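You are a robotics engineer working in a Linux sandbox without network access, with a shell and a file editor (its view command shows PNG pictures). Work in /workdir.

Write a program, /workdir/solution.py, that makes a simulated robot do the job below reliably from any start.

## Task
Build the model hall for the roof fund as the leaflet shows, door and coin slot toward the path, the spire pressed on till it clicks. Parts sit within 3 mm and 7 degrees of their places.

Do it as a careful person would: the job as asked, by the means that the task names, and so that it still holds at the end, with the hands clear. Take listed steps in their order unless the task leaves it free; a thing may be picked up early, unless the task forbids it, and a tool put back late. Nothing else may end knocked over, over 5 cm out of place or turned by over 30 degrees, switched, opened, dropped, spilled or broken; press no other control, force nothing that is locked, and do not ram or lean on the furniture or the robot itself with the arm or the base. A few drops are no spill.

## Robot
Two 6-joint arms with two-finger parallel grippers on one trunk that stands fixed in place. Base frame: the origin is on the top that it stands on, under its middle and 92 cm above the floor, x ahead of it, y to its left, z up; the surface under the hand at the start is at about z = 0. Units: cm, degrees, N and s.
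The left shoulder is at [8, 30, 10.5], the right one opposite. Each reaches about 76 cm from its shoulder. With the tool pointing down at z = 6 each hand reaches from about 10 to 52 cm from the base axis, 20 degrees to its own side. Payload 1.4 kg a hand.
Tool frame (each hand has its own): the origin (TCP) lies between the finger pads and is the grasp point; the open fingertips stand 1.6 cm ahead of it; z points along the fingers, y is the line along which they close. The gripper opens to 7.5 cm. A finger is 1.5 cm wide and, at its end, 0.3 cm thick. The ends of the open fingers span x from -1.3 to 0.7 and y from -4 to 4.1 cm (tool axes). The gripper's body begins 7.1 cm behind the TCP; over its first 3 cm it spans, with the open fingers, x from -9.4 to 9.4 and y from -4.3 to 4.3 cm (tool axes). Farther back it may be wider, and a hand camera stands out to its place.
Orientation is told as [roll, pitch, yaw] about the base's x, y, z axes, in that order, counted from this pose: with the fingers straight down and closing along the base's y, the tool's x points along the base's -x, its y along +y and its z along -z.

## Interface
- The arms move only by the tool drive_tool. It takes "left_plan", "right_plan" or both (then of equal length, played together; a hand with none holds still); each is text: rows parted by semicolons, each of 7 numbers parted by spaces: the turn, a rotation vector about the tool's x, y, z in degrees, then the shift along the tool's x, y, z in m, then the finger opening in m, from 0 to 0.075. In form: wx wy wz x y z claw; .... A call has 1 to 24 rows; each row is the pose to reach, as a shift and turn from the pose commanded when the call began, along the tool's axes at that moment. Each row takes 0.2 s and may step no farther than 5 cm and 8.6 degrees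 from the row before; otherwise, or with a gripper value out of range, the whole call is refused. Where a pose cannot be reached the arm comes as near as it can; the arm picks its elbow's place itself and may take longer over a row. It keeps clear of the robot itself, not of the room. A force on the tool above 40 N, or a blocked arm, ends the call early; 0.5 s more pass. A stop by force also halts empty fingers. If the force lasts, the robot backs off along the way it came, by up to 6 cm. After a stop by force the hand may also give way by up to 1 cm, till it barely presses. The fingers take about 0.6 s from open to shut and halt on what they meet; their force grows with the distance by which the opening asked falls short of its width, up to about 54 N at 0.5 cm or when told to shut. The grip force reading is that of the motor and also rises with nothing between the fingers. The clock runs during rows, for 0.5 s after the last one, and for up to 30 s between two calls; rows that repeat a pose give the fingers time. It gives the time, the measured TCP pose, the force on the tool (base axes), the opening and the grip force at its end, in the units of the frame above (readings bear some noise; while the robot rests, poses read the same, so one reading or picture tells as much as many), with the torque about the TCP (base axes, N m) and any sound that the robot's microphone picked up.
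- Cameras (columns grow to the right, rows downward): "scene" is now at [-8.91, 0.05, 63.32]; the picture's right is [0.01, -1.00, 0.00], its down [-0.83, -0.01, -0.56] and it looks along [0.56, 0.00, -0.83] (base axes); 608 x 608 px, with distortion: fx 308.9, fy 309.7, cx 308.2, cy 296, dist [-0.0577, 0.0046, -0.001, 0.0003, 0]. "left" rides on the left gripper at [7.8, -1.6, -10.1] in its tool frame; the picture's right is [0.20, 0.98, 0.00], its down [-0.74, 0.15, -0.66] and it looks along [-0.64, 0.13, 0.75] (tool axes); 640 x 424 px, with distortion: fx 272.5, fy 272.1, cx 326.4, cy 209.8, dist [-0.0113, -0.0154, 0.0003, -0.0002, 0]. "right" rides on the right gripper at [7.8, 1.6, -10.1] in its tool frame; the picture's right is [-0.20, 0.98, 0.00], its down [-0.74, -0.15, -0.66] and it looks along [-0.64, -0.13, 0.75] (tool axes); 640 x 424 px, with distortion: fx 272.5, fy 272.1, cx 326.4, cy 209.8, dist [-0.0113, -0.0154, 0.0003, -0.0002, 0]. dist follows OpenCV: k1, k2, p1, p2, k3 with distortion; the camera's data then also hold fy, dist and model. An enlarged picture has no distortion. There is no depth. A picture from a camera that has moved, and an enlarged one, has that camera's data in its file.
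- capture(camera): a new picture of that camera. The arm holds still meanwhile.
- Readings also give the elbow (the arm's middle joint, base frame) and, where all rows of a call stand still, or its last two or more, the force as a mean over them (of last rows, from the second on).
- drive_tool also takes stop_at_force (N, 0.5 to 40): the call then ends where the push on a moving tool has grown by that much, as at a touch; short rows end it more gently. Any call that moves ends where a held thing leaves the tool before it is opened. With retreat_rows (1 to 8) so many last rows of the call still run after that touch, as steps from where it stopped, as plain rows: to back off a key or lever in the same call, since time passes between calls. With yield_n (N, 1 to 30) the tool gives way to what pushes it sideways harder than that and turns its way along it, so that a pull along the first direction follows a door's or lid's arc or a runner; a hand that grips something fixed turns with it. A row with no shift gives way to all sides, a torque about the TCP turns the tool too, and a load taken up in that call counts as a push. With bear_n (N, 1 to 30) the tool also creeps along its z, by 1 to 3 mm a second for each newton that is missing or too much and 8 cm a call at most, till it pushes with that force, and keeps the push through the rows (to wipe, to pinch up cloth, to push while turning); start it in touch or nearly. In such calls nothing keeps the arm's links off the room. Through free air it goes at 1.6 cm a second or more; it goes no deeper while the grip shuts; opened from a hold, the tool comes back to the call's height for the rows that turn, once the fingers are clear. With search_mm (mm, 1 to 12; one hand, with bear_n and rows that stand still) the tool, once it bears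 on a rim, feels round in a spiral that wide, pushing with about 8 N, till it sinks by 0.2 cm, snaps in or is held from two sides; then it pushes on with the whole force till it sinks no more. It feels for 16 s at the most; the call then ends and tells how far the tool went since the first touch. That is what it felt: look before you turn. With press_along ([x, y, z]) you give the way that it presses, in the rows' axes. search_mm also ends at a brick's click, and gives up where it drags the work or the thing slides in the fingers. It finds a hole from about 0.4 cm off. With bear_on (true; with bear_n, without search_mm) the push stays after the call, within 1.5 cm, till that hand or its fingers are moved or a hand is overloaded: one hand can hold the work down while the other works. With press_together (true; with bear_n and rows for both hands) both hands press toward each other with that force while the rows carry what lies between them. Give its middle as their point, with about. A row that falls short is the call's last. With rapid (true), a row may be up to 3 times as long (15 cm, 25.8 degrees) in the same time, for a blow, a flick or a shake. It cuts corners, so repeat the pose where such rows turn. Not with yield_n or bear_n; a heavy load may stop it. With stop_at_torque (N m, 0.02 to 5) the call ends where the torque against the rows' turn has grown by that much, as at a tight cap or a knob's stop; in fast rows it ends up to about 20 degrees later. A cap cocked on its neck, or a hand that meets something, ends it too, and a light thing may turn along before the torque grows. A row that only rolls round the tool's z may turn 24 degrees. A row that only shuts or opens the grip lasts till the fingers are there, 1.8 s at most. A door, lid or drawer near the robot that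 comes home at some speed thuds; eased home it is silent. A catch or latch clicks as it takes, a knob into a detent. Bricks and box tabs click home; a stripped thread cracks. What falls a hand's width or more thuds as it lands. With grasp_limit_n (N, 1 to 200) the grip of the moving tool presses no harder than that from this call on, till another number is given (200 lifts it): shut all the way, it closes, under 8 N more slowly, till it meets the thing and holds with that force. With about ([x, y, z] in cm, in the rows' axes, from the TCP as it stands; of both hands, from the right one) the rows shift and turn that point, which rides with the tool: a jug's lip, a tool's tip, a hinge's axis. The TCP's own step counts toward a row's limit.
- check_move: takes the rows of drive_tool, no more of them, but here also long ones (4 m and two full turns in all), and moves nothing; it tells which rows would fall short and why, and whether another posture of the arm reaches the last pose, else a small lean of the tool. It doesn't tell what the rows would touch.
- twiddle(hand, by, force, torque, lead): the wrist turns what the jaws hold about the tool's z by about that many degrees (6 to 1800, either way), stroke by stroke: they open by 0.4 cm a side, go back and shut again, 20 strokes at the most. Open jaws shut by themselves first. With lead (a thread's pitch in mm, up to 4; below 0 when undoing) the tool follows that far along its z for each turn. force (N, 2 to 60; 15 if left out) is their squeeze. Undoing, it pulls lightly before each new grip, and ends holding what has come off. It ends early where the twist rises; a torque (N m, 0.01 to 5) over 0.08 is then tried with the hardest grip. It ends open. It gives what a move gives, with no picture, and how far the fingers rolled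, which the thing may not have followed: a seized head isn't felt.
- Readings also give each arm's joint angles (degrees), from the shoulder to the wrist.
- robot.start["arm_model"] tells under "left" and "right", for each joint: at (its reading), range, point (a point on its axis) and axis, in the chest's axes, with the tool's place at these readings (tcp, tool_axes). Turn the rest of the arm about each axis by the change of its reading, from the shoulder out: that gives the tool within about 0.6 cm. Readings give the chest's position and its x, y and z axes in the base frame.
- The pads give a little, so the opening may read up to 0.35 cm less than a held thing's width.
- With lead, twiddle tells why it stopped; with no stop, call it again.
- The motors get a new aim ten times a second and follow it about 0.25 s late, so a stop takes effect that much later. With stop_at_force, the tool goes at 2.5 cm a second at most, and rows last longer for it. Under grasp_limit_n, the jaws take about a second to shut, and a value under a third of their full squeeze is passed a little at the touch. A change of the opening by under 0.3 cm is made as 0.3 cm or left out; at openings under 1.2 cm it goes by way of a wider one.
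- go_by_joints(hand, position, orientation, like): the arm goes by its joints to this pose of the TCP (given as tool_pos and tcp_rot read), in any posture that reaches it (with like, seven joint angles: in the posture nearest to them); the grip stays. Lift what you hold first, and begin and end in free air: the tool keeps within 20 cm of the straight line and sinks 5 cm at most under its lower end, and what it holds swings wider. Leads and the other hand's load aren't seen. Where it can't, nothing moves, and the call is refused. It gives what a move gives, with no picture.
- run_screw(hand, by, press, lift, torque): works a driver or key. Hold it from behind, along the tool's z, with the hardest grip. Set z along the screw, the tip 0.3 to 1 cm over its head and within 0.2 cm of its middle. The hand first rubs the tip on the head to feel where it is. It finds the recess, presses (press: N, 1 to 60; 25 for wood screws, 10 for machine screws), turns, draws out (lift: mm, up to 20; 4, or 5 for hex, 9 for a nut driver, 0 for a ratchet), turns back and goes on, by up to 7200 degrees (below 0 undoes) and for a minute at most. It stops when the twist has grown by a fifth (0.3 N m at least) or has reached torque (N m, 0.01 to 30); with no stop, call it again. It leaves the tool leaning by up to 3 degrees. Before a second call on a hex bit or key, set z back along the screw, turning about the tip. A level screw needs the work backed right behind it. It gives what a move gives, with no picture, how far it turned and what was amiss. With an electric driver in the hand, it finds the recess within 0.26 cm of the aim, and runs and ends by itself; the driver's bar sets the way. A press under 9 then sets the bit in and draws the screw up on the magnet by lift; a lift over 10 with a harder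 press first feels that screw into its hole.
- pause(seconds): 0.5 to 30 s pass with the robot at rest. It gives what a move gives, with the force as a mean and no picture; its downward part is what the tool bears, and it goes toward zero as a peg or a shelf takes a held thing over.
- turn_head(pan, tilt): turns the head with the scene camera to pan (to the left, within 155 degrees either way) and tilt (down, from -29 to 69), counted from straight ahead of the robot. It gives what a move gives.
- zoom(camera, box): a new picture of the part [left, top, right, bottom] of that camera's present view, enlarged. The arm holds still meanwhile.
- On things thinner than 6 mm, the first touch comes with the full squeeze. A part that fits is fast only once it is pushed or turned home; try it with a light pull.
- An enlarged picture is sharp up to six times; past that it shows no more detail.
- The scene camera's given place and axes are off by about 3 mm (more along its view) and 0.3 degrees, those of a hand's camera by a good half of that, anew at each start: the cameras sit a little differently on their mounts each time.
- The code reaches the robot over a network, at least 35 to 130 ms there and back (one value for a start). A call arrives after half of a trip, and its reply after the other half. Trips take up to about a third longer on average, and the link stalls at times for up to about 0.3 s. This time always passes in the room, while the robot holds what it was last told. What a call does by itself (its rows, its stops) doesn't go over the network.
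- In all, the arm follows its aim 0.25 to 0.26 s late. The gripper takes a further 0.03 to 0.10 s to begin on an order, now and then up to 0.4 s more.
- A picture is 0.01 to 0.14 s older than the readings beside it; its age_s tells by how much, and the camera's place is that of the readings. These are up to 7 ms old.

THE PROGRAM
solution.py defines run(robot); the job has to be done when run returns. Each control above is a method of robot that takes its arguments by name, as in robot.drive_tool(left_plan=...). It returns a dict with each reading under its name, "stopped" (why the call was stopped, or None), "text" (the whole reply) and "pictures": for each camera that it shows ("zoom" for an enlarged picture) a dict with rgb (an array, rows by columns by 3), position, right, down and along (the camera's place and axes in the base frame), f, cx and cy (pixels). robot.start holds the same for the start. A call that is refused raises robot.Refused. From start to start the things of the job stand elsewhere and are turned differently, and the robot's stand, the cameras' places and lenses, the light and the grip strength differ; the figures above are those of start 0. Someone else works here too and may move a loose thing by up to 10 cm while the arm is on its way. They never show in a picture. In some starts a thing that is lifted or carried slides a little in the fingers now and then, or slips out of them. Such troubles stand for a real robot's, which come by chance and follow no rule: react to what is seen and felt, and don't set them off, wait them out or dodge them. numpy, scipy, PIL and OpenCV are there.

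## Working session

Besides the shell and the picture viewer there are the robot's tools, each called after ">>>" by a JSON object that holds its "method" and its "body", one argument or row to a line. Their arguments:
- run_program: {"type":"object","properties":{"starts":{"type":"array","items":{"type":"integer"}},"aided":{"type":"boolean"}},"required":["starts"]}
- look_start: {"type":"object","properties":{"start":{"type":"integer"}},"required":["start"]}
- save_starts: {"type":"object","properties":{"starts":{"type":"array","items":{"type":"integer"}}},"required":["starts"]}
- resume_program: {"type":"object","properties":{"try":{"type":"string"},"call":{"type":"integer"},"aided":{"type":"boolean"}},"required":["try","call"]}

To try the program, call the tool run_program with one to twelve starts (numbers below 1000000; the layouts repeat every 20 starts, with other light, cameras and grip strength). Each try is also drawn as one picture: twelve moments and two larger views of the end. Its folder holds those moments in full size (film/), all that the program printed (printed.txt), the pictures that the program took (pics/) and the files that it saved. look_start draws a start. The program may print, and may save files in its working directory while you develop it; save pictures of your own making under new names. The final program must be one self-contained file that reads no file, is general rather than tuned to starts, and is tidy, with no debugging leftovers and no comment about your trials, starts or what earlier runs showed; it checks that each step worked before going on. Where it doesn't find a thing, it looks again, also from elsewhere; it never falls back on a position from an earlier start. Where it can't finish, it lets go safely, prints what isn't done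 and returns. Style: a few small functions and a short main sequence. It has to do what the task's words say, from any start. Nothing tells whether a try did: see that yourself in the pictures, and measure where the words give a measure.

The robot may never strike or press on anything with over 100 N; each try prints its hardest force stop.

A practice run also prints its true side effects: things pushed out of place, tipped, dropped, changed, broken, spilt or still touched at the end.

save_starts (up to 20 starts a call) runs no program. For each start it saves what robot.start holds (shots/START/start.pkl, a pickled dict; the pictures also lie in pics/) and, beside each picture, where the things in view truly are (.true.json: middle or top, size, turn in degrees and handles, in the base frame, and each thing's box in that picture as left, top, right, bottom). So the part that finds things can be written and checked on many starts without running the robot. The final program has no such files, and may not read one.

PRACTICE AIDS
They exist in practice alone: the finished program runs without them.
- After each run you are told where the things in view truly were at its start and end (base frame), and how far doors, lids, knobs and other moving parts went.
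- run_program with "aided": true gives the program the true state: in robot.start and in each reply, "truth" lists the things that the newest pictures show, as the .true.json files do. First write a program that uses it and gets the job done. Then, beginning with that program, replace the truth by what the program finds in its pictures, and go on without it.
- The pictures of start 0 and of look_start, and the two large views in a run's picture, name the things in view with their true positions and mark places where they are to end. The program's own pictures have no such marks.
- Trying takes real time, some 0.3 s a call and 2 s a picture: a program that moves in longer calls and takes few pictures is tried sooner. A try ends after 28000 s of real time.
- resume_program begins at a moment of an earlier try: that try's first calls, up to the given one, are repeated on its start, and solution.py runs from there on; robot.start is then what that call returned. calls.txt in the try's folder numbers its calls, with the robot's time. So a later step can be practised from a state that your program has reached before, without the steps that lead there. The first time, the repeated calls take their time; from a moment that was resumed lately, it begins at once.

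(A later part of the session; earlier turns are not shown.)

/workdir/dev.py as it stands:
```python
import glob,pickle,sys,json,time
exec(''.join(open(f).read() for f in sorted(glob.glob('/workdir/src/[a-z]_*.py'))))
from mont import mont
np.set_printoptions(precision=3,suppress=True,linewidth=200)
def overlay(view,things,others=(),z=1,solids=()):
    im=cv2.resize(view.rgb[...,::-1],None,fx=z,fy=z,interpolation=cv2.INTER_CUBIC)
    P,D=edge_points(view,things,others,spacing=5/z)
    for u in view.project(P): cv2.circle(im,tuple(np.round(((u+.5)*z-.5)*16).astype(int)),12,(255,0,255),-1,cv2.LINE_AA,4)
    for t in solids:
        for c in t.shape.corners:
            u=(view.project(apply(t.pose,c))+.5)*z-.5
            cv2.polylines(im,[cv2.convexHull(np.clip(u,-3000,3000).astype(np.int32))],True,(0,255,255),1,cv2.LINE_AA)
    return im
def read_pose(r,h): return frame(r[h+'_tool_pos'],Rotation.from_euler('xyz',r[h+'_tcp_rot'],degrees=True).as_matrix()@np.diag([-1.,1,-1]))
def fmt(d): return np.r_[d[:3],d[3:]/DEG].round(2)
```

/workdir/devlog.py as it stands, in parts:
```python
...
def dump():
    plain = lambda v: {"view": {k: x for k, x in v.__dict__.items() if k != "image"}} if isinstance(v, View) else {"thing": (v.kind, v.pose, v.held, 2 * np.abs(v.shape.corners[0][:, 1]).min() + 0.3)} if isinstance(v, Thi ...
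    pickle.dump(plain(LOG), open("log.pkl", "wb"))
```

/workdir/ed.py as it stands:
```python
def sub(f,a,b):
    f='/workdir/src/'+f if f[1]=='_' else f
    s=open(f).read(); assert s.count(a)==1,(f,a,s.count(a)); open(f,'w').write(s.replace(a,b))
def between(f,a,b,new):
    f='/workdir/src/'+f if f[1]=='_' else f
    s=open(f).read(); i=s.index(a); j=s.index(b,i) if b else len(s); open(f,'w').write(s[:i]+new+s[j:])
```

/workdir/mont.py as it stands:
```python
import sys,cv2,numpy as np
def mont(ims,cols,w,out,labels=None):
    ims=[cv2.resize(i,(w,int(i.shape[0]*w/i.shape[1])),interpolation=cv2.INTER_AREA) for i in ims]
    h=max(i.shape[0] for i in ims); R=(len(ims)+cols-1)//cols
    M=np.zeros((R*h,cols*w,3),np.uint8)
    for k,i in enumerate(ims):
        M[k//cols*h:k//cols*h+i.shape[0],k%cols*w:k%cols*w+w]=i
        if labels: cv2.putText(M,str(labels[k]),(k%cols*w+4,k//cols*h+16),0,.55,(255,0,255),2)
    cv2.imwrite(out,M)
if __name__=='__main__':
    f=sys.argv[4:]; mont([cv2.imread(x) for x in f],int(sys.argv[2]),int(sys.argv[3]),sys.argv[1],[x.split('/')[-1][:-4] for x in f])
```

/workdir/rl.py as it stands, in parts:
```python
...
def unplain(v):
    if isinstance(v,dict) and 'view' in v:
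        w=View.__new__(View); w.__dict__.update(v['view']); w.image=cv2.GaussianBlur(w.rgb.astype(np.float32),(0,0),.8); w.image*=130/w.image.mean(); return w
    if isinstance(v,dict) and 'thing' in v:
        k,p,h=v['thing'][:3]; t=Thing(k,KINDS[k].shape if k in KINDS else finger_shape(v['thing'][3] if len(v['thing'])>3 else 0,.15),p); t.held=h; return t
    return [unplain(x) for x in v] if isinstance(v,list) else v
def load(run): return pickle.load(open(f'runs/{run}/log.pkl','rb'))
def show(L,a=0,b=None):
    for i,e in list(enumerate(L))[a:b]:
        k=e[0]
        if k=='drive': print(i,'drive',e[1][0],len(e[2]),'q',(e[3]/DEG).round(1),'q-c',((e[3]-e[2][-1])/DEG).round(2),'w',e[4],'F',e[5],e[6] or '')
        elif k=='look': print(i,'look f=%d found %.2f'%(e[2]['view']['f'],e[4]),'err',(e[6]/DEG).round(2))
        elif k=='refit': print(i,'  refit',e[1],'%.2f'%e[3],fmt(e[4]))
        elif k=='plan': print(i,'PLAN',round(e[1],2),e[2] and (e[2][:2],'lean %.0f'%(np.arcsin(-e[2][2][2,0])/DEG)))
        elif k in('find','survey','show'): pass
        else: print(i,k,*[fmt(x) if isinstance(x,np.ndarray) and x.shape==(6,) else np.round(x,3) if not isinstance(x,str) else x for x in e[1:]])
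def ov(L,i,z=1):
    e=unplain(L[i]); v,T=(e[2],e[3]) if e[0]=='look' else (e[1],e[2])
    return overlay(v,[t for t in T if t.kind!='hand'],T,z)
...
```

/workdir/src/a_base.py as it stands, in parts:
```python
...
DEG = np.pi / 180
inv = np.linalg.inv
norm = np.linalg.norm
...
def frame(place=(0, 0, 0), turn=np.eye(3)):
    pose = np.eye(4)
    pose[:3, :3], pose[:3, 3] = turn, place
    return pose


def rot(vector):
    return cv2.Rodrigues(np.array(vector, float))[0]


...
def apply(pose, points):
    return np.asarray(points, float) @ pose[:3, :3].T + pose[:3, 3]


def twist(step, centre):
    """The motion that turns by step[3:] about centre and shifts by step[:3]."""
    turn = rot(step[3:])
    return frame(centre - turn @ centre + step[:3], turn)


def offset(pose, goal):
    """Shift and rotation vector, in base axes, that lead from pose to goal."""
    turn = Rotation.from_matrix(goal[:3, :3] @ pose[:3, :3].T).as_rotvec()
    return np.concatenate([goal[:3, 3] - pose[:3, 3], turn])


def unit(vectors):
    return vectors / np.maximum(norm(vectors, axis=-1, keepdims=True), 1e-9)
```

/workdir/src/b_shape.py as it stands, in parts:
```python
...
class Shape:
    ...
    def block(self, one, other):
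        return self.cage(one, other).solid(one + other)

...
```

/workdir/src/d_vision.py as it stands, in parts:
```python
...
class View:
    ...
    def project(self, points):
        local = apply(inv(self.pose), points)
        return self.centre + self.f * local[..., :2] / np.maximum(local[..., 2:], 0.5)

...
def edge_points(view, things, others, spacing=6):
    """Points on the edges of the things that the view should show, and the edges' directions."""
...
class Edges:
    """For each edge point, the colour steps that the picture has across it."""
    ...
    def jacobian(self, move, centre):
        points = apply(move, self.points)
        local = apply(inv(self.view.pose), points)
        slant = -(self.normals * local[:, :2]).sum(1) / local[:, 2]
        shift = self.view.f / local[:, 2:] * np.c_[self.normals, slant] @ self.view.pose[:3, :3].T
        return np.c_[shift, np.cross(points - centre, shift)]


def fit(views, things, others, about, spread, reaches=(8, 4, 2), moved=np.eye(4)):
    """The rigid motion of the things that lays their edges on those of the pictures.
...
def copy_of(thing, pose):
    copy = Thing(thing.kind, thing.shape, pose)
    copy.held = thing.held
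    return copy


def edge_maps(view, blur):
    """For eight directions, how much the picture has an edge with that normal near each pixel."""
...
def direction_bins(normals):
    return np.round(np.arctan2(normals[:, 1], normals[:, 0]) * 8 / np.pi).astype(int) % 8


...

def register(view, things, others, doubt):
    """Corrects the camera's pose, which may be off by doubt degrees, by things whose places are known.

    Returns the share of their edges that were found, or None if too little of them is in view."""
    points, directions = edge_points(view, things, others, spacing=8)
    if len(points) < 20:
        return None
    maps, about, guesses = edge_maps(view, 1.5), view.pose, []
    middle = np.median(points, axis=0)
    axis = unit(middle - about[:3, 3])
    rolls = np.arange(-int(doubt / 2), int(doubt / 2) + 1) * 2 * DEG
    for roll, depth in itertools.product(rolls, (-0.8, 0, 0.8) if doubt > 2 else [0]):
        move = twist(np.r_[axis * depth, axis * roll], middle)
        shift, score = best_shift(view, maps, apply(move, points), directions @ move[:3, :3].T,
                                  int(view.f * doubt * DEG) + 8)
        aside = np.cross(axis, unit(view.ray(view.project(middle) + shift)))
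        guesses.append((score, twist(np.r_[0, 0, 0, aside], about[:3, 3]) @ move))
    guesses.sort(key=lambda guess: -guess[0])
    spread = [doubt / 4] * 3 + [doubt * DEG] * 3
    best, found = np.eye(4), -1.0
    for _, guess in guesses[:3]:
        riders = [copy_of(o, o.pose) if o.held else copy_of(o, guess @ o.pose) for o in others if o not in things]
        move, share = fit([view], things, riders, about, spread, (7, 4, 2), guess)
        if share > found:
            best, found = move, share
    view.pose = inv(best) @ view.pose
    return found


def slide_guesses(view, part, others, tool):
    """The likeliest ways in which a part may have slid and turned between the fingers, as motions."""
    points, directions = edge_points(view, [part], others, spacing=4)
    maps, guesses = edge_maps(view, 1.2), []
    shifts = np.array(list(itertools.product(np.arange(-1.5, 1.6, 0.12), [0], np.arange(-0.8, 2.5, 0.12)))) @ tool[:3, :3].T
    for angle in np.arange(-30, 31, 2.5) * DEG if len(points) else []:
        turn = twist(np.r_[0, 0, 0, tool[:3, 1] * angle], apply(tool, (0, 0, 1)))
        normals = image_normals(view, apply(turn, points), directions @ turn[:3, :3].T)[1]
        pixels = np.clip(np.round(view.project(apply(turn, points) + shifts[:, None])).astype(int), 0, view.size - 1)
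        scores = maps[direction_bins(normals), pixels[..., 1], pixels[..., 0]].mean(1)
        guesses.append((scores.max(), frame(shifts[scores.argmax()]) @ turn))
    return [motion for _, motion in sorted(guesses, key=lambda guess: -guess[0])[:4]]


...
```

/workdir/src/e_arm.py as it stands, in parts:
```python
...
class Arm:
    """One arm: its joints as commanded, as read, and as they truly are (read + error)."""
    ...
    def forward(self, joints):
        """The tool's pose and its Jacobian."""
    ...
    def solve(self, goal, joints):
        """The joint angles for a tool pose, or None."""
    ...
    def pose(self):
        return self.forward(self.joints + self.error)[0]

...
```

View /workdir/pics/m.png

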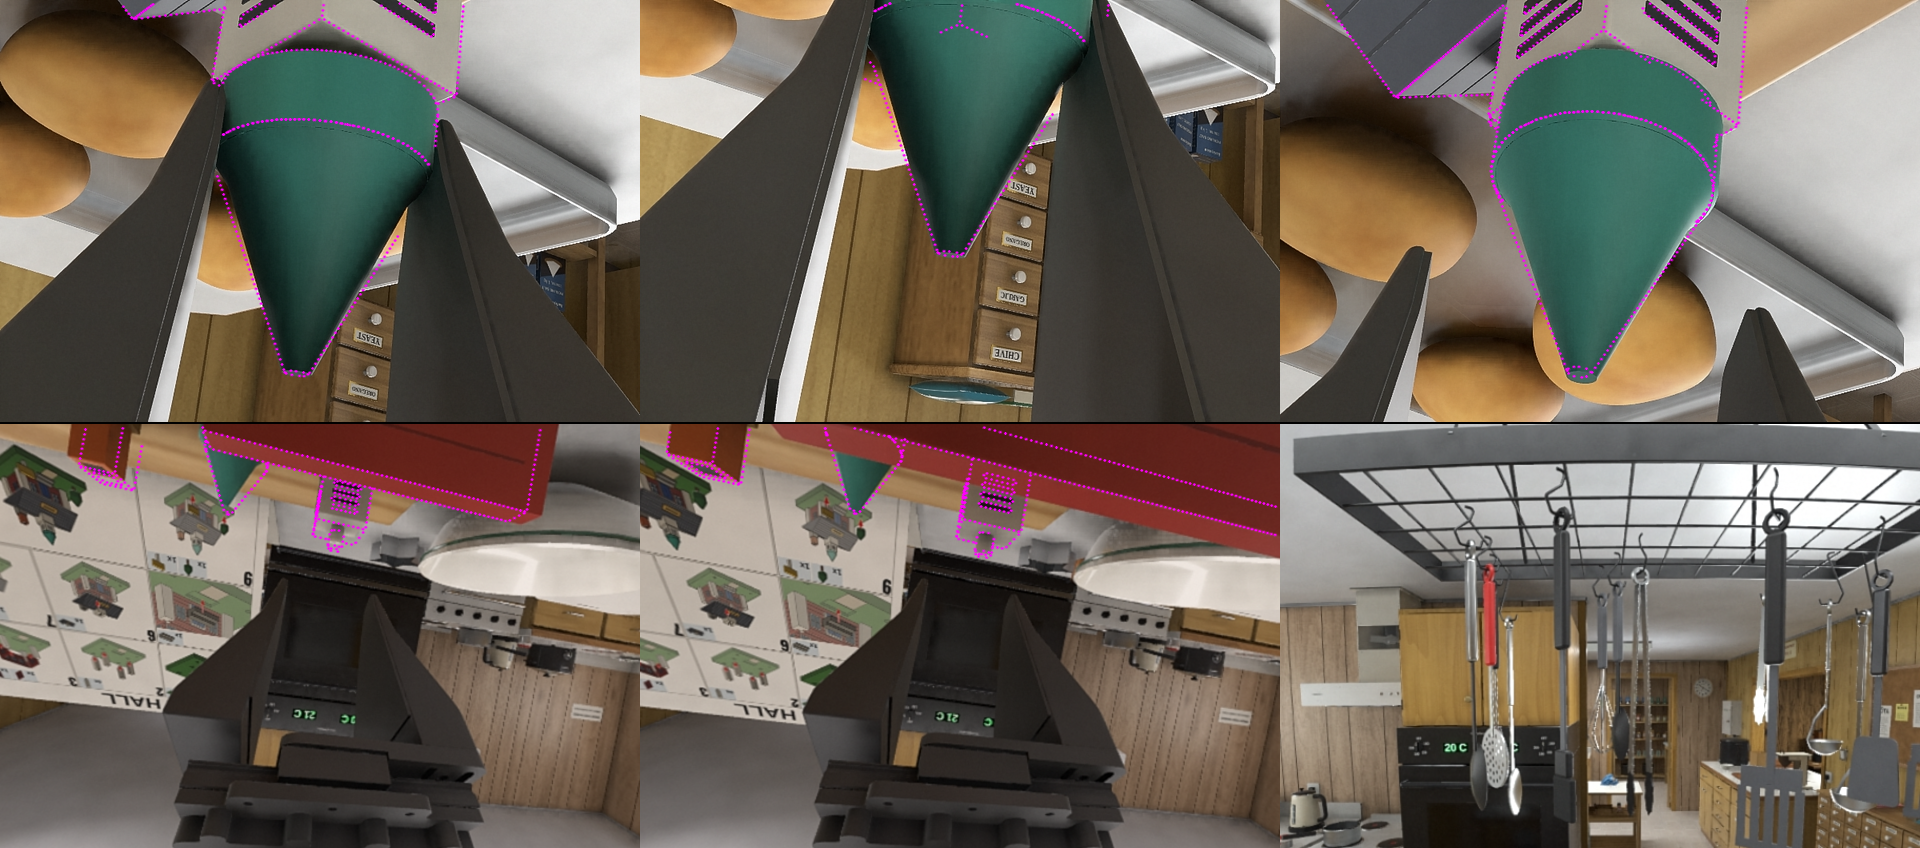

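```bash
cd /workdir; sed -i "s/elif k in('find','survey','show'): pass/elif k in('find','survey','show','print','pressed'): pass/" rl.py; python3 - <<'E'
from rl import *
L=load('013_start6'); L1=load('013_start1')
show(L,60,93); show(L1,38)
z=[i for i,e in enumerate(L) if e[0]=='look' and e[2]['view']['f']>300]
print(z)
ims=[ov(L,i) for i in (z[0],z[1],z[3],z[4])]+[ov(L1,[i for i,e in enumerate(L1) if e[0]=='look'][0]),cv2.resize(cv2.imread('runs/013_start6/pics/013_scene.png'),(640,424))]
mont(ims,3,640,'pics/m.png')
E
```

```text
60 look f=272 found 0.61 err [-0.59 -3.62  4.57 -4.28 -3.93  1.35]
61   refit held tree 0.76 [-0.02 -0.12  0.05  0.03 -0.37  0.01]
62 drive r 10 q [67.4 37.  60.9 68.4 95.1  5. ] q-c [ 0.09 -0.22  0.33 -0.15 -0.54 -0.11] w 2.81 F [-1.8 -5.3 -2.6] 
63 look f=272 found 0.51 err [-0.29 -2.92  3.92 -3.7  -4.16  1.56]
64 look f=708 found 0.51 err [-0.29 -2.92  3.92 -3.7  -4.16  1.56]
65   refit held tree 0.80 [ 0.   -0.12  0.01  0.05 -0.06  0.  ]
66 miss [ 0.59 -0.18  0.01  0.22 -0.94 -0.49] 1.012
67 drive r 18 q [67.  36.5 62.  67.6 95.7  4.8] q-c [-0.04  0.29  0.22  0.25 -0.24 -0.06] w 2.81 F [-1.7 -4.7 -2. ] 
68 miss [ 0.11  0.1   0.01  0.15 -0.3  -0.08] 0.88
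69 drive r 18 q [66.9 36.5 62.  67.2 95.6  4.7] q-c [-0.09  0.16  0.21 -0.04 -0.3  -0.16] w 2.81 F [-1.8 -1.8 -1.3] 
70 miss [-0.03 -0.06  0.01 -0.21 -0.17 -0.1 ] 0.892
71 drive r 18 q [67.  36.5 62.  67.3 95.6  4.9] q-c [ 0.08  0.11  0.24  0.02 -0.18 -0.04] w 2.81 F [1.2 4.  2.2] 
72 miss [ 0.06 -0.02  0.01 -0.11 -0.23 -0.04] 0.892
73 drive r 18 q [66.9 36.5 62.  67.4 95.7  4.8] q-c [-0.03  0.17  0.15  0.11 -0.27 -0.12] w 2.81 F [1.1 1.3 0.9] 
74 look f=272 found 0.49 err [-0.12 -2.53  3.29 -3.17 -3.74  1.7 ]
75 look f=722 found 0.49 err [-0.12 -2.53  3.29 -3.17 -3.74  1.7 ]
76   refit held tree 0.79 [-0.   -0.11  0.02  0.12 -0.15 -0.  ]
77 miss [-0.01  0.02  0.01  0.32  0.16  0.05] 0.881
78 drive r 20 q [67.  38.6 61.7 67.5 95.7  4.9] q-c [ 0.04 -1.41 -0.1   0.2  -0.18  0.  ] w 2.81 F [-3.2 -6.4 -0.6] 
79 look f=272 found 0.59 err [ 0.21 -2.4   3.17 -3.05 -3.45  2.04]
80 look f=816 found 0.59 err [ 0.21 -2.4   3.17 -3.05 -3.45  2.04]
81   refit held tree 0.71 [-0.01 -0.12  0.03  0.03  0.44  0.  ]
82 entered [-0.22 -0.01 -0.6  -1.65  0.36 -0.15]
83 drive r 9 q [66.7 36.  66.1 63.8 95.   4.6] q-c [ 0.16 -0.32 -1.39  1.87 -0.3   0.17] w 2.81 F [0.7 4.4 4.8] 
84 look f=272 found 0.64 err [ 0.31 -1.99  2.38 -2.44 -3.08  2.36]
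85 lowered [-0.22  0.05  0.89  0.    0.08 -0.24]
86 drive r 2 q [66.7 36.  66.1 63.8 94.9  4.6] q-c [-0.03  0.13  0.19  0.01 -0.09 -0.02] w 2.81 F [0.  0.  0.4] 
87 drive r 4 q [66.7 36.  66.1 63.8 94.9  4.6] q-c [-0.02  0.12  0.19  0.02 -0.1  -0.01] w 4.01 F [0.6 0.8 0.1] 
88 drive r 17 q [66.7 36.7 55.  73.7 94.9  4.5] q-c [ 0.01 -0.45  0.62 -0.29  0.01 -0.04] w 4.01 F [-1.1 -3.7 -1.1] 
89 look f=272 found 0.48 err [ 1.04 -2.32  2.22 -2.19 -0.76  2.84]
90 look f=1005 found 0.48 err [ 1.04 -2.32  2.22 -2.19 -0.76  2.84]
91   refit tree 0.51 [-0.04 -0.1  -0.3   0.    2.08  0.66]
92 placed tree 0.51 [-0.26 -0.04  0.6   0.06  2.23  0.43]
40 step 10 4.3
41 PLAN 2.78 (['chimney', 'right'], 'lean 32')
42 drive r 2 q [-24.8 -16.7  84.3  61.5  90.7   0.8] q-c [-0.06  0.46  1.13 -1.15  0.18  0.12] w 7.49 F [-0.2  0.9 -5. ] 
43 drive r 24 q [ 30.6  43.5  43.1  65.5  70.7 -37.4] q-c [ 0.01 -1.05  0.98 -0.41  1.05  0.97] w 3.18 F [-11.8  -7.   -6.1] 
44 drive r 7 q [ 39.7  53.5  35.7  66.2  67.  -44.4] q-c [-0.11  1.5   0.59 -0.26  0.79  0.5 ] w 3.18 F [ 0.5  0.4 -1.8] 
45 look f=272 found 0.90 err [ 0.52 -4.11  9.54 -6.58 -0.01  1.13]
46   refit chimney 0.75 [-0.04  0.03  0.   -0.    0.   -0.15]
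47 drive r 7 q [ 40.2  63.2  17.2  75.5  67.  -44.7] q-c [-0.02 -1.28 -0.08 -1.01  0.41  0.24] w 3.18 F [-4.6 -2.   1.2] 
48 look f=272 found 0.10 err [ 0.52 -4.11  9.54 -6.58 -0.01  1.13]
49 look f=1069 found 0.10 err [ 0.52 -4.11  9.54 -6.58 -0.01  1.13]
50   refit chimney 0.02 [ 0.06  0.15  0.   -0.01  0.    0.  ]
51 trouble the chimney is not where it was
52 drive r 4 q [ 40.2  65.   17.3  77.1  67.  -44.7] q-c [-0.05  0.55  0.02  0.56  0.39  0.21] w 4.2 F [ 0.4 -0.2  0. ] 
[48, 64, 75, 80, 90, 102, 118, 129, 139, 149, 155, 165]
```

View /workdir/pics/m.png

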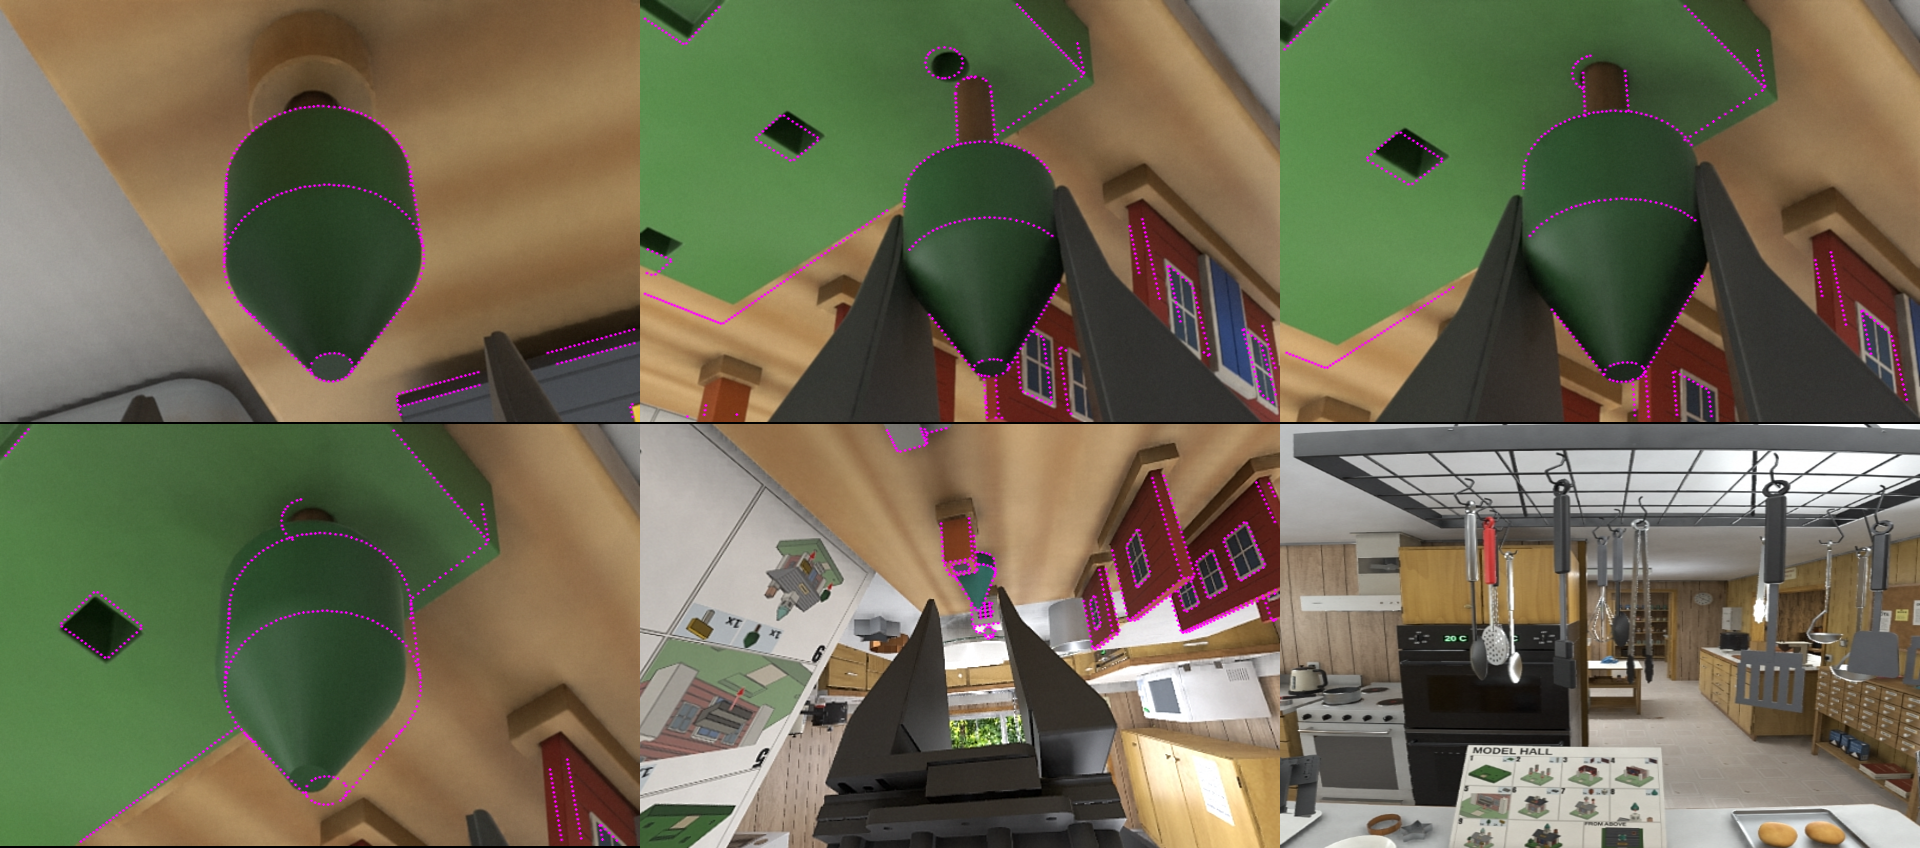

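```bash
cd /workdir; cat > an6.py <<'E'
from rl import *
class R: start=pickle.load(open('shots/0/start.pkl','rb'))
A={s:Arm(R,s) for s in('left','right')}
D={}
for run in sorted(glob.glob('runs/01[23]_start*')):
    L=load(run[5:]); last={}
    for e in L:
        if e[0]=='look' and e[4]>.85:
            s=e[1]; q,err=e[5],e[6]
            if s in last and norm(last[s]-q)<.15: D[(run[5:],s)][-1]=(q,err); continue
            last[s]=q; D.setdefault((run[5:],s),[]).append((q,err))
pickle.dump(D,open('errs.pkl','wb'))
for k,v in D.items():
    if len(v)<5: continue
    print(k)
    for q,err in v[:9]:
        P=A[k[1]].forward(q)[0]; T=A[k[1]].forward(q+err)[0]
        print('  ',(q/DEG).round(),(err/DEG).round(1),'tool',fmt(offset(np.eye(4),inv(P)@T)).round(1),'base',fmt(offset(P,T)).round(1))
E
python3 an6.py
```

```text
('012_start0', 'right')
   [ 38. -17. 115.  66.  78. -50.] [ 2.1 -3.1  2.5 -3.5  0.5  0.3] tool [-0.8  0.2  0.1  2.7 -2.5 -2.5] base [-0.2  0.8  0.2  2.3 -3.4  1.6]
   [ 36.  -9. 113.  70.  77. -51.] [ 1.9 -3.   2.8 -3.8  0.1  0. ] tool [-0.8  0.2  0.3  2.7 -2.4 -2.7] base [-0.2  0.8 -0.1  2.4 -3.3  1.9]
   [ 37.  -8. 121.  62.  77. -51.] [ 1.7 -3.1  2.8 -3.8  0.1  0. ] tool [-0.7  0.2  0.3  2.7 -2.4 -2.5] base [-0.1  0.7 -0.1  2.4 -3.3  1.7]
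   [ 44.  32.  70.  69. 102.  46.] [ 1.7 -2.3  3.9 -4.7 -0.1 -0.3] tool [ 0.6  1.2 -0.1 -2.6 -2.1 -1.3] base [-0.6  1.2 -0.1  2.2 -2.1  2. ]
   [ 44.  33.  61.  79. 102.  46.] [ 1.7 -2.4  3.9 -4.6 -0.  -0.1] tool [ 0.6  1.2 -0.1 -2.5 -2.1 -1.2] base [-0.6  1.2 -0.1  2.1 -2.1  1.8]
   [ 43.  33.  61.  79.  79. -43.] [ 1.3 -3.1  5.1 -5.7  0.2 -0.7] tool [-0.9  0.2  0.3  2.3 -2.4 -2.7] base [-0.2  0.9 -0.1  2.4 -2.9  1.9]
   [ 43.  33.  64.  76.  79. -43.] [ 1.1 -3.1  5.1 -5.6  0.1 -0.7] tool [-0.8  0.2  0.3  2.2 -2.4 -2.5] base [-0.2  0.8 -0.1  2.4 -2.9  1.8]
   [ 44.  35.  64.  75. 101.  45.] [ 1.7 -2.6  4.3 -4.9 -0.  -0.2] tool [ 0.6  1.1 -0.1 -2.6 -2.2 -1.2] base [-0.6  1.2 -0.1  2.2 -2.2  1.8]
   [ 44.  33.  69.  71. 102.  45.] [ 1.4 -2.4  4.  -4.8 -0.2 -0.3] tool [ 0.5  1.  -0.  -2.6 -2.  -1.1] base [-0.5  1.  -0.1  2.2 -2.   1.8]
('012_start0', 'left')
   [ 69.  33.  60.  77. 108.  69.] [-1.4  1.4  0.1  0.8  1.2 -2.5] tool [-0.8  1.   1.3 -2.9 -0.3  1.8] base [ 1.2  1.  -1.   3.3 -0.3 -0.7]
   [ 69.  33.  69.  68. 107.  68.] [-1.4  1.3  0.3  0.5  1.2 -2.5] tool [-0.8  1.1  1.3 -2.7 -0.4  1.8] base [ 1.2  1.1 -1.1  3.2 -0.4 -0.8]
   [ 69.  33.  63.  74. 107.  68.] [-1.4  1.2  0.2  0.5  1.1 -2.5] tool [-0.8  1.1  1.3 -2.7 -0.3  1.9] base [ 1.2  1.  -1.   3.1 -0.3 -0.8]
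   [ 30.  11.  94.  62.  71. -57.] [-0.   2.6 -1.9  1.5  1.4 -1.2] tool [0.5 0.5 0.6 1.  2.2 0.5] base [ 0.5  0.2 -0.7  2.2  0.7 -0.8]
   [ 30.  11.  91.  66.  71. -57.] [-0.   2.7 -2.1  1.5  1.5 -1.2] tool [0.5 0.6 0.5 0.9 2.3 0.5] base [ 0.6  0.2 -0.7  2.3  0.7 -0.8]
   [  6.  -7. 119.  66.  69. -83.] [ 0.8  2.8 -1.4  0.1  1.  -0.2] tool [0.1 0.5 0.5 1.5 1.2 0.4] base [ 0.5 -0.1 -0.5  1.2  1.3 -0.9]
   [  5.  -7. 116.  70.  69. -83.] [ 0.7  2.7 -1.3  0.1  1.  -0.3] tool [0.1 0.6 0.5 1.5 1.2 0.4] base [ 0.6 -0.  -0.5  1.1  1.3 -0.9]
   [ 37.  18.  69.  77.  73. -50.] [-0.   2.6 -2.2  1.8  1.5 -1.3] tool [0.5 0.6 0.6 0.7 2.5 0.7] base [ 0.6  0.2 -0.7  2.5  0.4 -0.9]
   [ 37.  22.  70.  77.  73. -50.] [-0.   2.7 -2.5  2.   1.4 -1.3] tool [0.4 0.6 0.5 0.7 2.4 0.7] base [ 0.6  0.2 -0.6  2.4  0.4 -1. ]
('012_start1', 'right')
   [ 15. -23. 123.  66.  95.  14.] [ 0.4 -2.4  2.2 -1.3 -1.   0.8] tool [ 0.6  0.4  0.2 -1.4 -1.1  0.5] base [-0.5  0.4 -0.3  1.5 -1.1 -0.1]
   [ 16. -23. 126.  64.  95.  14.] [ 0.1 -2.3  2.1 -1.2 -1.2  0.6] tool [ 0.5  0.3  0.2 -1.5 -1.1  0.6] base [-0.5  0.3 -0.3  1.6 -1.  -0.2]
   [ 40.   3. 103.  64.  78. -49.] [ 1.  -1.7  2.9 -2.7 -0.4  1.6] tool [-0.2  0.7  0.6  0.5 -1.3  0.3] base [-0.7  0.4 -0.5  1.2 -0.4 -0.4]
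   [ 40.   3. 100.  68.  78. -49.] [ 0.8 -1.5  2.7 -2.4 -0.6  1.4] tool [-0.2  0.6  0.6  0.3 -1.3  0.4] base [-0.6  0.4 -0.5  1.3 -0.2 -0.5]
   [ 31. -14. 116.  73.  80. -59.] [ 0.8 -2.1  2.5 -2.  -1.   1.4] tool [-0.3  0.6  0.5  0.7 -1.7  0.3] base [-0.6  0.4 -0.4  1.7 -0.6 -0.4]
   [ 31. -14. 119.  70.  81. -59.] [ 0.7 -2.   2.4 -1.9 -0.9  1.3] tool [-0.3  0.6  0.5  0.7 -1.6  0.4] base [-0.6  0.3 -0.4  1.6 -0.6 -0.5]
   [ 54.  26.  77.  70.  84. -35.] [ 0.8 -1.2  3.3 -3.2 -0.5  1.4] tool [-0.3  0.7  0.8  0.  -1.1  0.4] base [-0.7  0.4 -0.7  1.1  0.  -0.5]
   [ 54.  24.  82.  66.  84. -35.] [ 0.8 -1.   3.  -2.9 -0.6  1.3] tool [-0.2  0.7  0.8 -0.2 -1.   0.4] base [-0.7  0.4 -0.7  1.   0.2 -0.4]
   [ 54.  24.  72.  75.  84. -35.] [ 1.  -1.   2.9 -2.6 -0.4  1.4] tool [-0.3  0.7  0.8 -0.2 -0.8  0.4] base [-0.7  0.4 -0.7  0.8  0.2 -0.4]
('012_start1', 'left')
   [ 36.  -7. 115.  67.  76. -55.] [ 0.5 -2.5  2.1 -1.7 -1.3  2.9] tool [-0.3 -0.8  0.1 -0.8 -2.2 -1.9] base [-0.8 -0.3  0.  -2.1 -0.2  2.2]
   [ 36.  -8. 117.  66.  77. -55.] [ 0.4 -2.5  2.2 -1.8 -1.3  2.7] tool [-0.3 -0.7  0.1 -0.8 -2.2 -1.8] base [-0.7 -0.3 -0.  -2.1 -0.2  2.1]
   [ 57.  31.  52.  85.  83. -35.] [ 1.  -2.8  5.2 -4.1 -0.7  3.4] tool [-0.4 -1.   0.4 -0.1 -1.8 -2.2] base [-1.  -0.5 -0.3 -1.8  0.5  2.1]
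   [ 57.  34.  52.  85.  83. -35.] [ 0.9 -2.7  5.2 -4.2 -0.8  3.3] tool [-0.4 -1.   0.4 -0.1 -1.8 -2.2] base [-1.  -0.5 -0.3 -1.8  0.5  2.2]
   [ 57.  31.  62.  76.  83. -35.] [ 1.  -2.1  4.1 -3.5 -0.7  3.3] tool [-0.4 -1.   0.5  0.  -1.6 -2.2] base [-1.  -0.5 -0.4 -1.6  0.6  2.1]
   [ 57.  28.  67.  73.  82. -35.] [ 0.8 -2.1  3.9 -3.5 -0.7  3.3] tool [-0.3 -0.9  0.4 -0.1 -1.7 -2.4] base [-0.9 -0.4 -0.3 -1.7  0.5  2.3]
('012_start6', 'right')
   [ 36. -18. 115.  67.  78. -52.] [ 1.  -4.4  2.6 -2.4  1.3  2.3] tool [-0.   0.3 -0.5  3.7 -1.8  0.4] base [-0.4 -0.1  0.5  1.8 -3.4 -1.5]
   [ 35.  -8. 113.  70.  76. -55.] [ 0.8 -4.5  3.4 -3.2  1.4  2.2] tool [ 0.1  0.3 -0.1  4.  -1.3  0.4] base [-0.3 -0.2  0.1  1.3 -3.7 -1.4]
   [ 36.  -8. 120.  63.  76. -55.] [ 0.7 -4.6  3.5 -3.1  1.4  2.2] tool [ 0.2  0.3 -0.2  3.9 -1.2  0.6] base [-0.3 -0.2  0.1  1.3 -3.6 -1.6]
   [ 44.  33.  69.  71. 100.  42.] [ 1.1 -4.4  6.8 -6.3  1.1  2.2] tool [ 0.4  0.5 -0.1 -2.1 -3.6  1.8] base [-0.4  0.5  0.   2.5 -3.6 -1.2]
   [ 44.  33.  59.  80. 100.  42.] [ 1.1 -4.6  7.1 -6.3  1.   2.3] tool [ 0.3  0.5 -0.1 -2.1 -3.4  1.9] base [-0.4  0.5  0.   2.5 -3.4 -1.3]
   [ 42.  33.  61.  79.  77. -47.] [ 1.2 -4.9  7.4 -6.4  1.5  2.5] tool [-0.2  0.6 -0.   3.5 -1.5  0.5] base [-0.6  0.2  0.1  1.4 -3.2 -1.4]
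   [ 43.  33.  64.  77.  77. -48.] [ 1.1 -4.9  7.5 -6.5  1.4  2.4] tool [-0.2  0.6  0.   3.4 -1.6  0.5] base [-0.6  0.2  0.   1.6 -3.2 -1.4]
   [ 44.  33.  66.  74. 100.  42.] [ 1.1 -4.7  7.2 -6.4  1.1  2.4] tool [ 0.4  0.5 -0.2 -2.1 -3.6  2.1] base [-0.4  0.4  0.1  2.6 -3.6 -1.4]
   [ 44.  31.  71.  69. 100.  42.] [ 0.9 -4.3  6.5 -6.1  1.   2.2] tool [ 0.3  0.4 -0.2 -2.1 -3.5  2.1] base [-0.3  0.4  0.1  2.6 -3.5 -1.4]
('012_start9', 'left')
   [ 71.  18.  82.  73. 104.  73.] [-0.2  1.2 -2.   2.5  1.2 -2.9] tool [-0.4  0.6 -0.  -2.  -0.6  3.2] base [ 0.4  0.6  0.1  2.8 -0.6 -2.5]
   [ 71.  19.  85.  69. 104.  73.] [-0.2  1.  -1.8  2.4  1.1 -3. ] tool [-0.4  0.6 -0.  -1.9 -0.6  3.2] base [ 0.4  0.6  0.1  2.7 -0.6 -2.6]
   [ 29.  -2. 108.  64.  76. -57.] [ 0.7  0.2 -1.7  2.4  0.8 -2.1] tool [-0.1 -0.1 -0.6  0.5  1.2  2.5] base [-0.1  0.1  0.6  1.2 -0.2 -2.5]
   [ 29.  -1. 104.  68.  76. -58.] [ 0.9  0.2 -1.7  2.4  1.1 -1.7] tool [-0.1 -0.2 -0.6  0.4  1.4  2.4] base [-0.2  0.1  0.6  1.4 -0.3 -2.4]
   [ 62.  19.  81.  63.  81. -24.] [ 0.4  1.3 -2.6  3.2  1.2 -2.4] tool [ 0.2  0.2 -0.3 -0.2  2.2  2.5] base [ 0.2  0.3  0.3  2.2 -0.9 -2.4]
   [ 62.  20.  84.  60.  81. -25.] [ 0.4  1.4 -2.7  3.3  1.3 -2.6] tool [ 0.2  0.2 -0.3 -0.1  2.4  2.6] base [ 0.2  0.3  0.2  2.4 -0.9 -2.5]
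   [ 38. -16. 120.  64.  76. -48.] [ 1.1  0.  -1.3  1.9  1.4 -1.6] tool [-0.  -0.1 -0.6 -0.1  1.4  2.6] base [-0.1  0.2  0.5  1.5 -0.8 -2.4]
   [ 38. -11. 120.  63.  76. -48.] [ 1.  -0.1 -1.3  2.   1.2 -1.7] tool [ 0.  -0.1 -0.6 -0.1  1.4  2.5] base [-0.1  0.2  0.6  1.3 -0.7 -2.5]
   [ 38. -16. 125.  58.  76. -48.] [ 1.   0.4 -1.6  2.3  1.2 -1.7] tool [-0.  -0.  -0.6  0.2  1.6  2.4] base [-0.1  0.2  0.5  1.6 -0.4 -2.3]
('013_start4', 'right')
   [ 32. -12. 114.  59. 102.  39.] [ 0.2 -0.6  0.9 -0.7 -0.4 -0.5] tool [ 0.2  0.   0.1 -0.6 -0.1 -0.6] base [-0.2  0.1 -0.2  0.3 -0.2  0.8]
   [ 31.  -6. 116.  55. 103.  39.] [ 0.1 -0.5  0.9 -0.8 -0.3 -0.4] tool [ 0.2  0.   0.1 -0.5 -0.1 -0.4] base [-0.1  0.  -0.2  0.3 -0.2  0.6]
   [69. 45. 45. 69. 92. 10.] [ 0.2  0.4  0.4 -0.8  0.  -0.5] tool [ 0.   0.1  0.5 -0.  -0.  -0.7] base [-0.   0.2 -0.4 -0.1 -0.2  0.6]
   [69. 48. 45. 68. 92. 10.] [ 0.3  0.5  0.2 -0.7 -0.  -0.5] tool [-0.   0.2  0.5 -0.1 -0.  -0.8] base [-0.1  0.3 -0.4 -0.  -0.2  0.8]
   [69. 44. 53. 62. 91.  9.] [ 0.2  0.4  0.4 -0.8 -0.  -0.6] tool [ 0.   0.2  0.5 -0.1  0.  -0.8] base [-0.1  0.2 -0.5 -0.1 -0.2  0.8]
('013_start6', 'right')
   [ 18. -14. 114.  61.  96.  25.] [-0.8 -4.1  2.5 -2.8  0.2  0.6] tool [-0.3 -0.3 -0.5 -1.4 -4.1  1.8] base [ 0.1 -0.4  0.6  1.3 -4.2 -1.4]
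   [ 18.  -4. 114.  60.  97.  24.] [-0.7 -4.1  3.3 -3.6  0.5  0.7] tool [-0.2 -0.4 -0.2 -1.2 -4.1  1.8] base [ 0.1 -0.4  0.2  1.  -4.3 -1.4]
   [ 25. -13. 123.  70.  78. -66.] [-0.5 -4.7  3.3 -2.7  1.1  0.9] tool [ 0.5  0.1 -0.1  4.3 -0.8  0.6] base [-0.1 -0.6  0.   0.7 -4.1 -1.5]
   [ 25. -12. 127.  65.  78. -67.] [-0.5 -4.8  3.3 -2.6  1.2  0.9] tool [ 0.6  0.1 -0.2  4.3 -0.6  0.6] base [-0.1 -0.6  0.1  0.6 -4.1 -1.5]
   [ 56.  16.  91.  69.  82. -35.] [ 1.8 -3.7  4.8 -5.   1.3  3.1] tool [-0.4  0.8  0.2  2.9 -2.5  0.8] base [-0.8  0.4 -0.1  2.5 -2.7 -1.4]
('013_start9', 'left')
   [ -1.  16.  96.  67. 122.  91.] [-0.4  0.3 -2.2  2.3 -0.4 -3.3] tool [-0.5  0.2 -0.6 -0.6  0.4  3.2] base [-0.2  0.1  0.7 -0.4  2.2 -2.4]
   [ -1.  17.  98.  64. 122.  92.] [-0.6  0.5 -2.3  2.5 -0.4 -3.2] tool [-0.6  0.2 -0.4 -0.9  0.4  3.1] base [-0.2  0.2  0.6 -0.4  2.4 -2.1]
   [ 46.  36.  50.  64.  70. -36.] [ 0.   2.1 -4.7  4.4  0.7 -3. ] tool [ 0.2  0.2 -0.3  0.5  1.8  2.4] base [ 0.1  0.3  0.2  1.9 -0.8 -2.2]
   [ 46.  45.  37.  72.  69. -36.] [ 0.1  3.5 -7.4  5.7  0.7 -2.9] tool [ 0.2  0.1 -0.2  0.6  1.8  2.3] base [ 0.   0.3  0.1  1.8 -0.7 -2.3]
   [ 46.  41.  54.  58.  68. -36.] [ 0.2  2.1 -4.4  4.4  0.7 -3.1] tool [ 0.1  0.1 -0.2  0.7  1.9  2.5] base [ 0.1  0.2  0.1  1.9 -0.7 -2.5]
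   [  8.   8. 108.  51. 119.  68.] [-0.5  0.3 -1.9  2.1 -0.6 -3.4] tool [-0.4  0.2 -0.5 -0.4  0.7  3.2] base [-0.2  0.2  0.6  0.4  2.1 -2.6]
   [  8.  10. 114.  43. 120.  67.] [-0.5  0.3 -2.1  2.5 -0.6 -3.3] tool [-0.4  0.2 -0.4 -0.6  0.8  3.3] base [-0.1  0.2  0.6  0.4  2.3 -2.5]
   [49. 28. 60. 54. 84. -6.] [-0.1  1.9 -4.2  4.1  0.5 -3.2] tool [ 0.1  0.5 -0.3 -0.3  1.8  3. ] base [ 0.3  0.4  0.2  2.7 -0.7 -2.2]
   [49. 36. 57. 53. 84. -6.] [ 0.1  1.6 -3.5  3.5  0.7 -3.1] tool [ 0.2  0.3 -0.2 -0.4  1.8  3. ] base [ 0.2  0.4  0.1  2.5 -0.8 -2.3]
```

```bash
cd /workdir; cat > an7.py <<'E'
from rl import *
class R: start=pickle.load(open('shots/0/start.pkl','rb'))
A={s:Arm(R,s) for s in('left','right')}
D=pickle.load(open('errs.pkl','rb'))
def feats(a,q):
    P,J=a.forward(q); Rz=rot(a.axes[0]*q[0]); K=lambda R:np.kron(np.eye(2),R)
    # base twist about shoulder
    S=np.eye(6); r=P[:3,3]-a.pivots[1]; S[:3,3:]=np.cross(np.eye(3),r).T
    return dict(joint=J,base=np.eye(6),plane=K(Rz),tool=K(P[:3,:3]),sh=S)
res={}
for k,v in D.items():
    a=A[k[1]]; E=[offset(a.forward(q)[0],a.forward(q+e)[0]) for q,e in v]; F=[feats(a,q) for q,e in v]
    for i in range(1,len(v)):
        d=[norm(v[j][0]-v[i][0]) for j in range(i)]; j=int(np.argmin(d)); loc='local' if d[j]<.4 else 'far'
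        for n in('joint','base','plane','tool'):
            res.setdefault((loc,n),[]).append(E[i]-F[i][n]@np.linalg.solve(F[j][n],E[j]))
        for n,(sj,sb,st,sr) in dict(gp1=(.5,1,.3,.3),gp2=(1,1,.3,.3),gp3=(1,1,1,.3),gp4=(.3,1,1,.3),gp5=(.5,1,.5,.6)).items():
            w=np.diag(np.repeat([.4,2*DEG],3)**2)
            def ker(x,y): return F[x]['joint']@F[y]['joint'].T*(sj*DEG)**2+w*sb**2+F[x]['tool']@w@F[y]['tool'].T*st**2+w*sr**2*np.exp(-norm(v[x][0]-v[y][0])**2/2/.7**2)
            Kk=np.block([[ker(x,y) for y in range(i)] for x in range(i)])+np.diag(np.tile(np.repeat([.04,.12*DEG],3)**2,i))
            res.setdefault((loc,n),[]).append(E[i]-np.hstack([ker(i,y) for y in range(i)])@np.linalg.solve(Kk,np.concatenate(E[:i])))
for k in sorted(res):
    r=np.array(res[k]); t=norm(r[:,:3],axis=1); o=norm(r[:,3:],axis=1)/DEG
    print(k,len(r),'pos rms %.2f max %.2f  rot rms %.2f max %.2f'%(np.sqrt((t**2).mean()),t.max(),np.sqrt((o**2).mean()),o.max()))
E=np.array([offset(A[k[1]].forward(q)[0],A[k[1]].forward(q+e)[0]) for k,v in D.items() for q,e in v]); print(np.percentile(norm(E[:,:3],axis=1),[50,90,100]),np.percentile(norm(E[:,3:],axis=1)/DEG,[50,90,100]))
E
python3 an7.py
```

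```text
('far', 'base') 28 pos rms 0.56 max 1.16  rot rms 1.47 max 4.03
('far', 'gp1') 28 pos rms 0.45 max 0.88  rot rms 1.04 max 3.34
('far', 'gp2') 28 pos rms 0.44 max 0.97  rot rms 0.92 max 3.03
('far', 'gp3') 28 pos rms 0.45 max 0.84  rot rms 1.05 max 2.29
('far', 'gp4') 28 pos rms 0.60 max 1.54  rot rms 1.38 max 2.78
('far', 'gp5') 28 pos rms 0.48 max 0.94  rot rms 1.13 max 2.84
('far', 'joint') 28 pos rms 0.87 max 1.86  rot rms 0.83 max 1.96
('far', 'plane') 28 pos rms 0.59 max 1.45  rot rms 1.01 max 2.68
('far', 'tool') 28 pos rms 0.72 max 1.75  rot rms 2.56 max 6.62
('local', 'base') 58 pos rms 0.12 max 0.36  rot rms 0.26 max 0.69
('local', 'gp1') 58 pos rms 0.11 max 0.35  rot rms 0.23 max 0.58
('local', 'gp2') 58 pos rms 0.11 max 0.36  rot rms 0.23 max 0.54
('local', 'gp3') 58 pos rms 0.12 max 0.38  rot rms 0.23 max 0.52
('local', 'gp4') 58 pos rms 0.12 max 0.38  rot rms 0.23 max 0.55
('local', 'gp5') 58 pos rms 0.11 max 0.36  rot rms 0.25 max 0.62
('local', 'joint') 58 pos rms 0.12 max 0.38  rot rms 0.23 max 0.48
('local', 'plane') 58 pos rms 0.12 max 0.37  rot rms 0.26 max 0.56
('local', 'tool') 58 pos rms 0.12 max 0.42  rot rms 0.24 max 0.66
[0.734 1.187 1.916] [3.    4.414 4.756]
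```

```bash
cd /workdir; python3 - <<'E'
from ed import *
between('d_vision.py','def register(','def slide_guesses(','''def camera_guesses(view, things, others, centre, spread):
    """The likeliest motions of the things before the camera: the best of many random ones, bettered in ever smaller steps."""
    edges, random = Edges(view, things, others, 0), np.random.default_rng(0)
    chosen = random.permutation(len(edges.points))[:200]
    points, bins, rows = edges.points[chosen], direction_bins(edges.normals[chosen]), edges.jacobian(np.eye(4), centre)[chosen]
    steps = np.zeros((1, 6))
    for blur, stray, count, keep in ((5, 99, 12000, 120), (4, 5, 50, 50), (2.5, 3, 60, 20), (2, 2, 100, 10), (1.5, 1, 100, 3)):
        scatter = inv(np.diag(spread ** -2.0) + rows.T @ rows / len(rows) / (stray / 2) ** 2)
        trials = (steps[:, None] + random.multivariate_normal(np.zeros(6), scatter, (len(steps), count))).astype(np.float32)
        moved = points + trials[..., None, :3] + np.cross(trials[..., None, 3:], points - centre)
        pixels = np.clip(np.round(view.project(moved)).astype(int), 0, view.size - 1)
        scores = edge_maps(view, blur)[bins, pixels[..., 1], pixels[..., 0]].mean(2)
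        if len(steps) > 1:
            trials, scores = trials[np.arange(len(steps)), scores.argmax(1)], scores.max(1)
        steps = trials.reshape(-1, 6)[np.argsort(-scores.ravel())[:keep]]
    return [twist(step, centre) for step in steps]


def register(view, things, others, centre, doubt):
    """Corrects the camera's pose, which may be off by about doubt degrees round centre, by things whose places are known.

    Returns the share of their edges that were found."""
    if len(edge_points(view, things, others)[0]) < 25:
        return 0.0
    results = []

    def refine(guess, reaches):
        riders = [copy_of(o, o.pose) if o.held else copy_of(o, guess @ o.pose) for o in others if o not in things]
        results.append(fit([view], things, riders, frame(centre), np.repeat([0.3, DEG], 3) * doubt, reaches, guess))

    if doubt < 1:
        refine(np.eye(4), (7, 4, 2))
    if not results or results[0][1] < 0.82:
        doubt = max(doubt, 1.2)
        for guess in camera_guesses(view, things, others, centre, np.repeat([0.3, DEG], 3) * doubt):
            refine(guess, (5, 3, 2))
    motion, found = max(results, key=lambda result: result[1])
    view.pose = inv(motion) @ view.pose
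    return found


''')
E
cat > t4.py <<'E'
from rl import *
import dev
rng=np.random.default_rng(1)
V=[]
for run in sorted(glob.glob('runs/01[23]_start*')):
    L=load(run[5:]); last=None
    for i,e in enumerate(L):
        if e[0]=='look' and e[2]['view']['f']<300 and (last is None or norm(last-e[5])>.3):
            last=e[5]; V.append((run[5:],i,e))
print(len(V)); doubt=float(sys.argv[1]); k=float(sys.argv[2]); bad=0; n=0; T=0
for run,i,e in V[int(sys.argv[3])::int(sys.argv[4])]:
    e=unplain(e); v,TH=e[2],e[3]; P0=v.pose.copy(); hand=TH[-1]; tcp=hand.pose[:3,3]
    st=[t for t in TH if not t.held]; held=[t for t in TH if t.held]; H0=[t.pose.copy() for t in held]
    f0=register(v,st,TH,tcp,2.5); P1=v.pose.copy(); M0=P1@inv(P0); out=[]
    for _ in range(2):
        M=twist(np.r_[unit(rng.normal(size=3))*1.3*k,unit(rng.normal(size=3))*4.5*DEG*k],tcp)@M0; v.pose=M@P0
        for t,h in zip(held,H0): t.pose=M@h
        t0=time.time(); f=register(v,st,TH,apply(M,tcp),doubt); T+=time.time()-t0; d=norm(apply(v.pose@inv(P1),tcp)-tcp); out.append((round(float(f),2),round(float(d),2))); n+=1; bad+=d>.2
    if max(o[1] for o in out)>.2 or norm(apply(M0,tcp)-tcp)>.2 or f0<.8: print(run,i,'was %.2f now %.2f moved %.2f'%(e[4],f0,norm(apply(M0,tcp)-tcp)),out,len(edge_points(v,st,TH)[0]))
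print(bad,n,T/n)
E
python3 t4.py 2.5 1 0 2
```

```text
60
013_start2 44 was 0.63 now 0.93 moved 0.23 [(0.93, 0.0), (0.93, 0.0)] 328
0 60 0.6515812357266744
```

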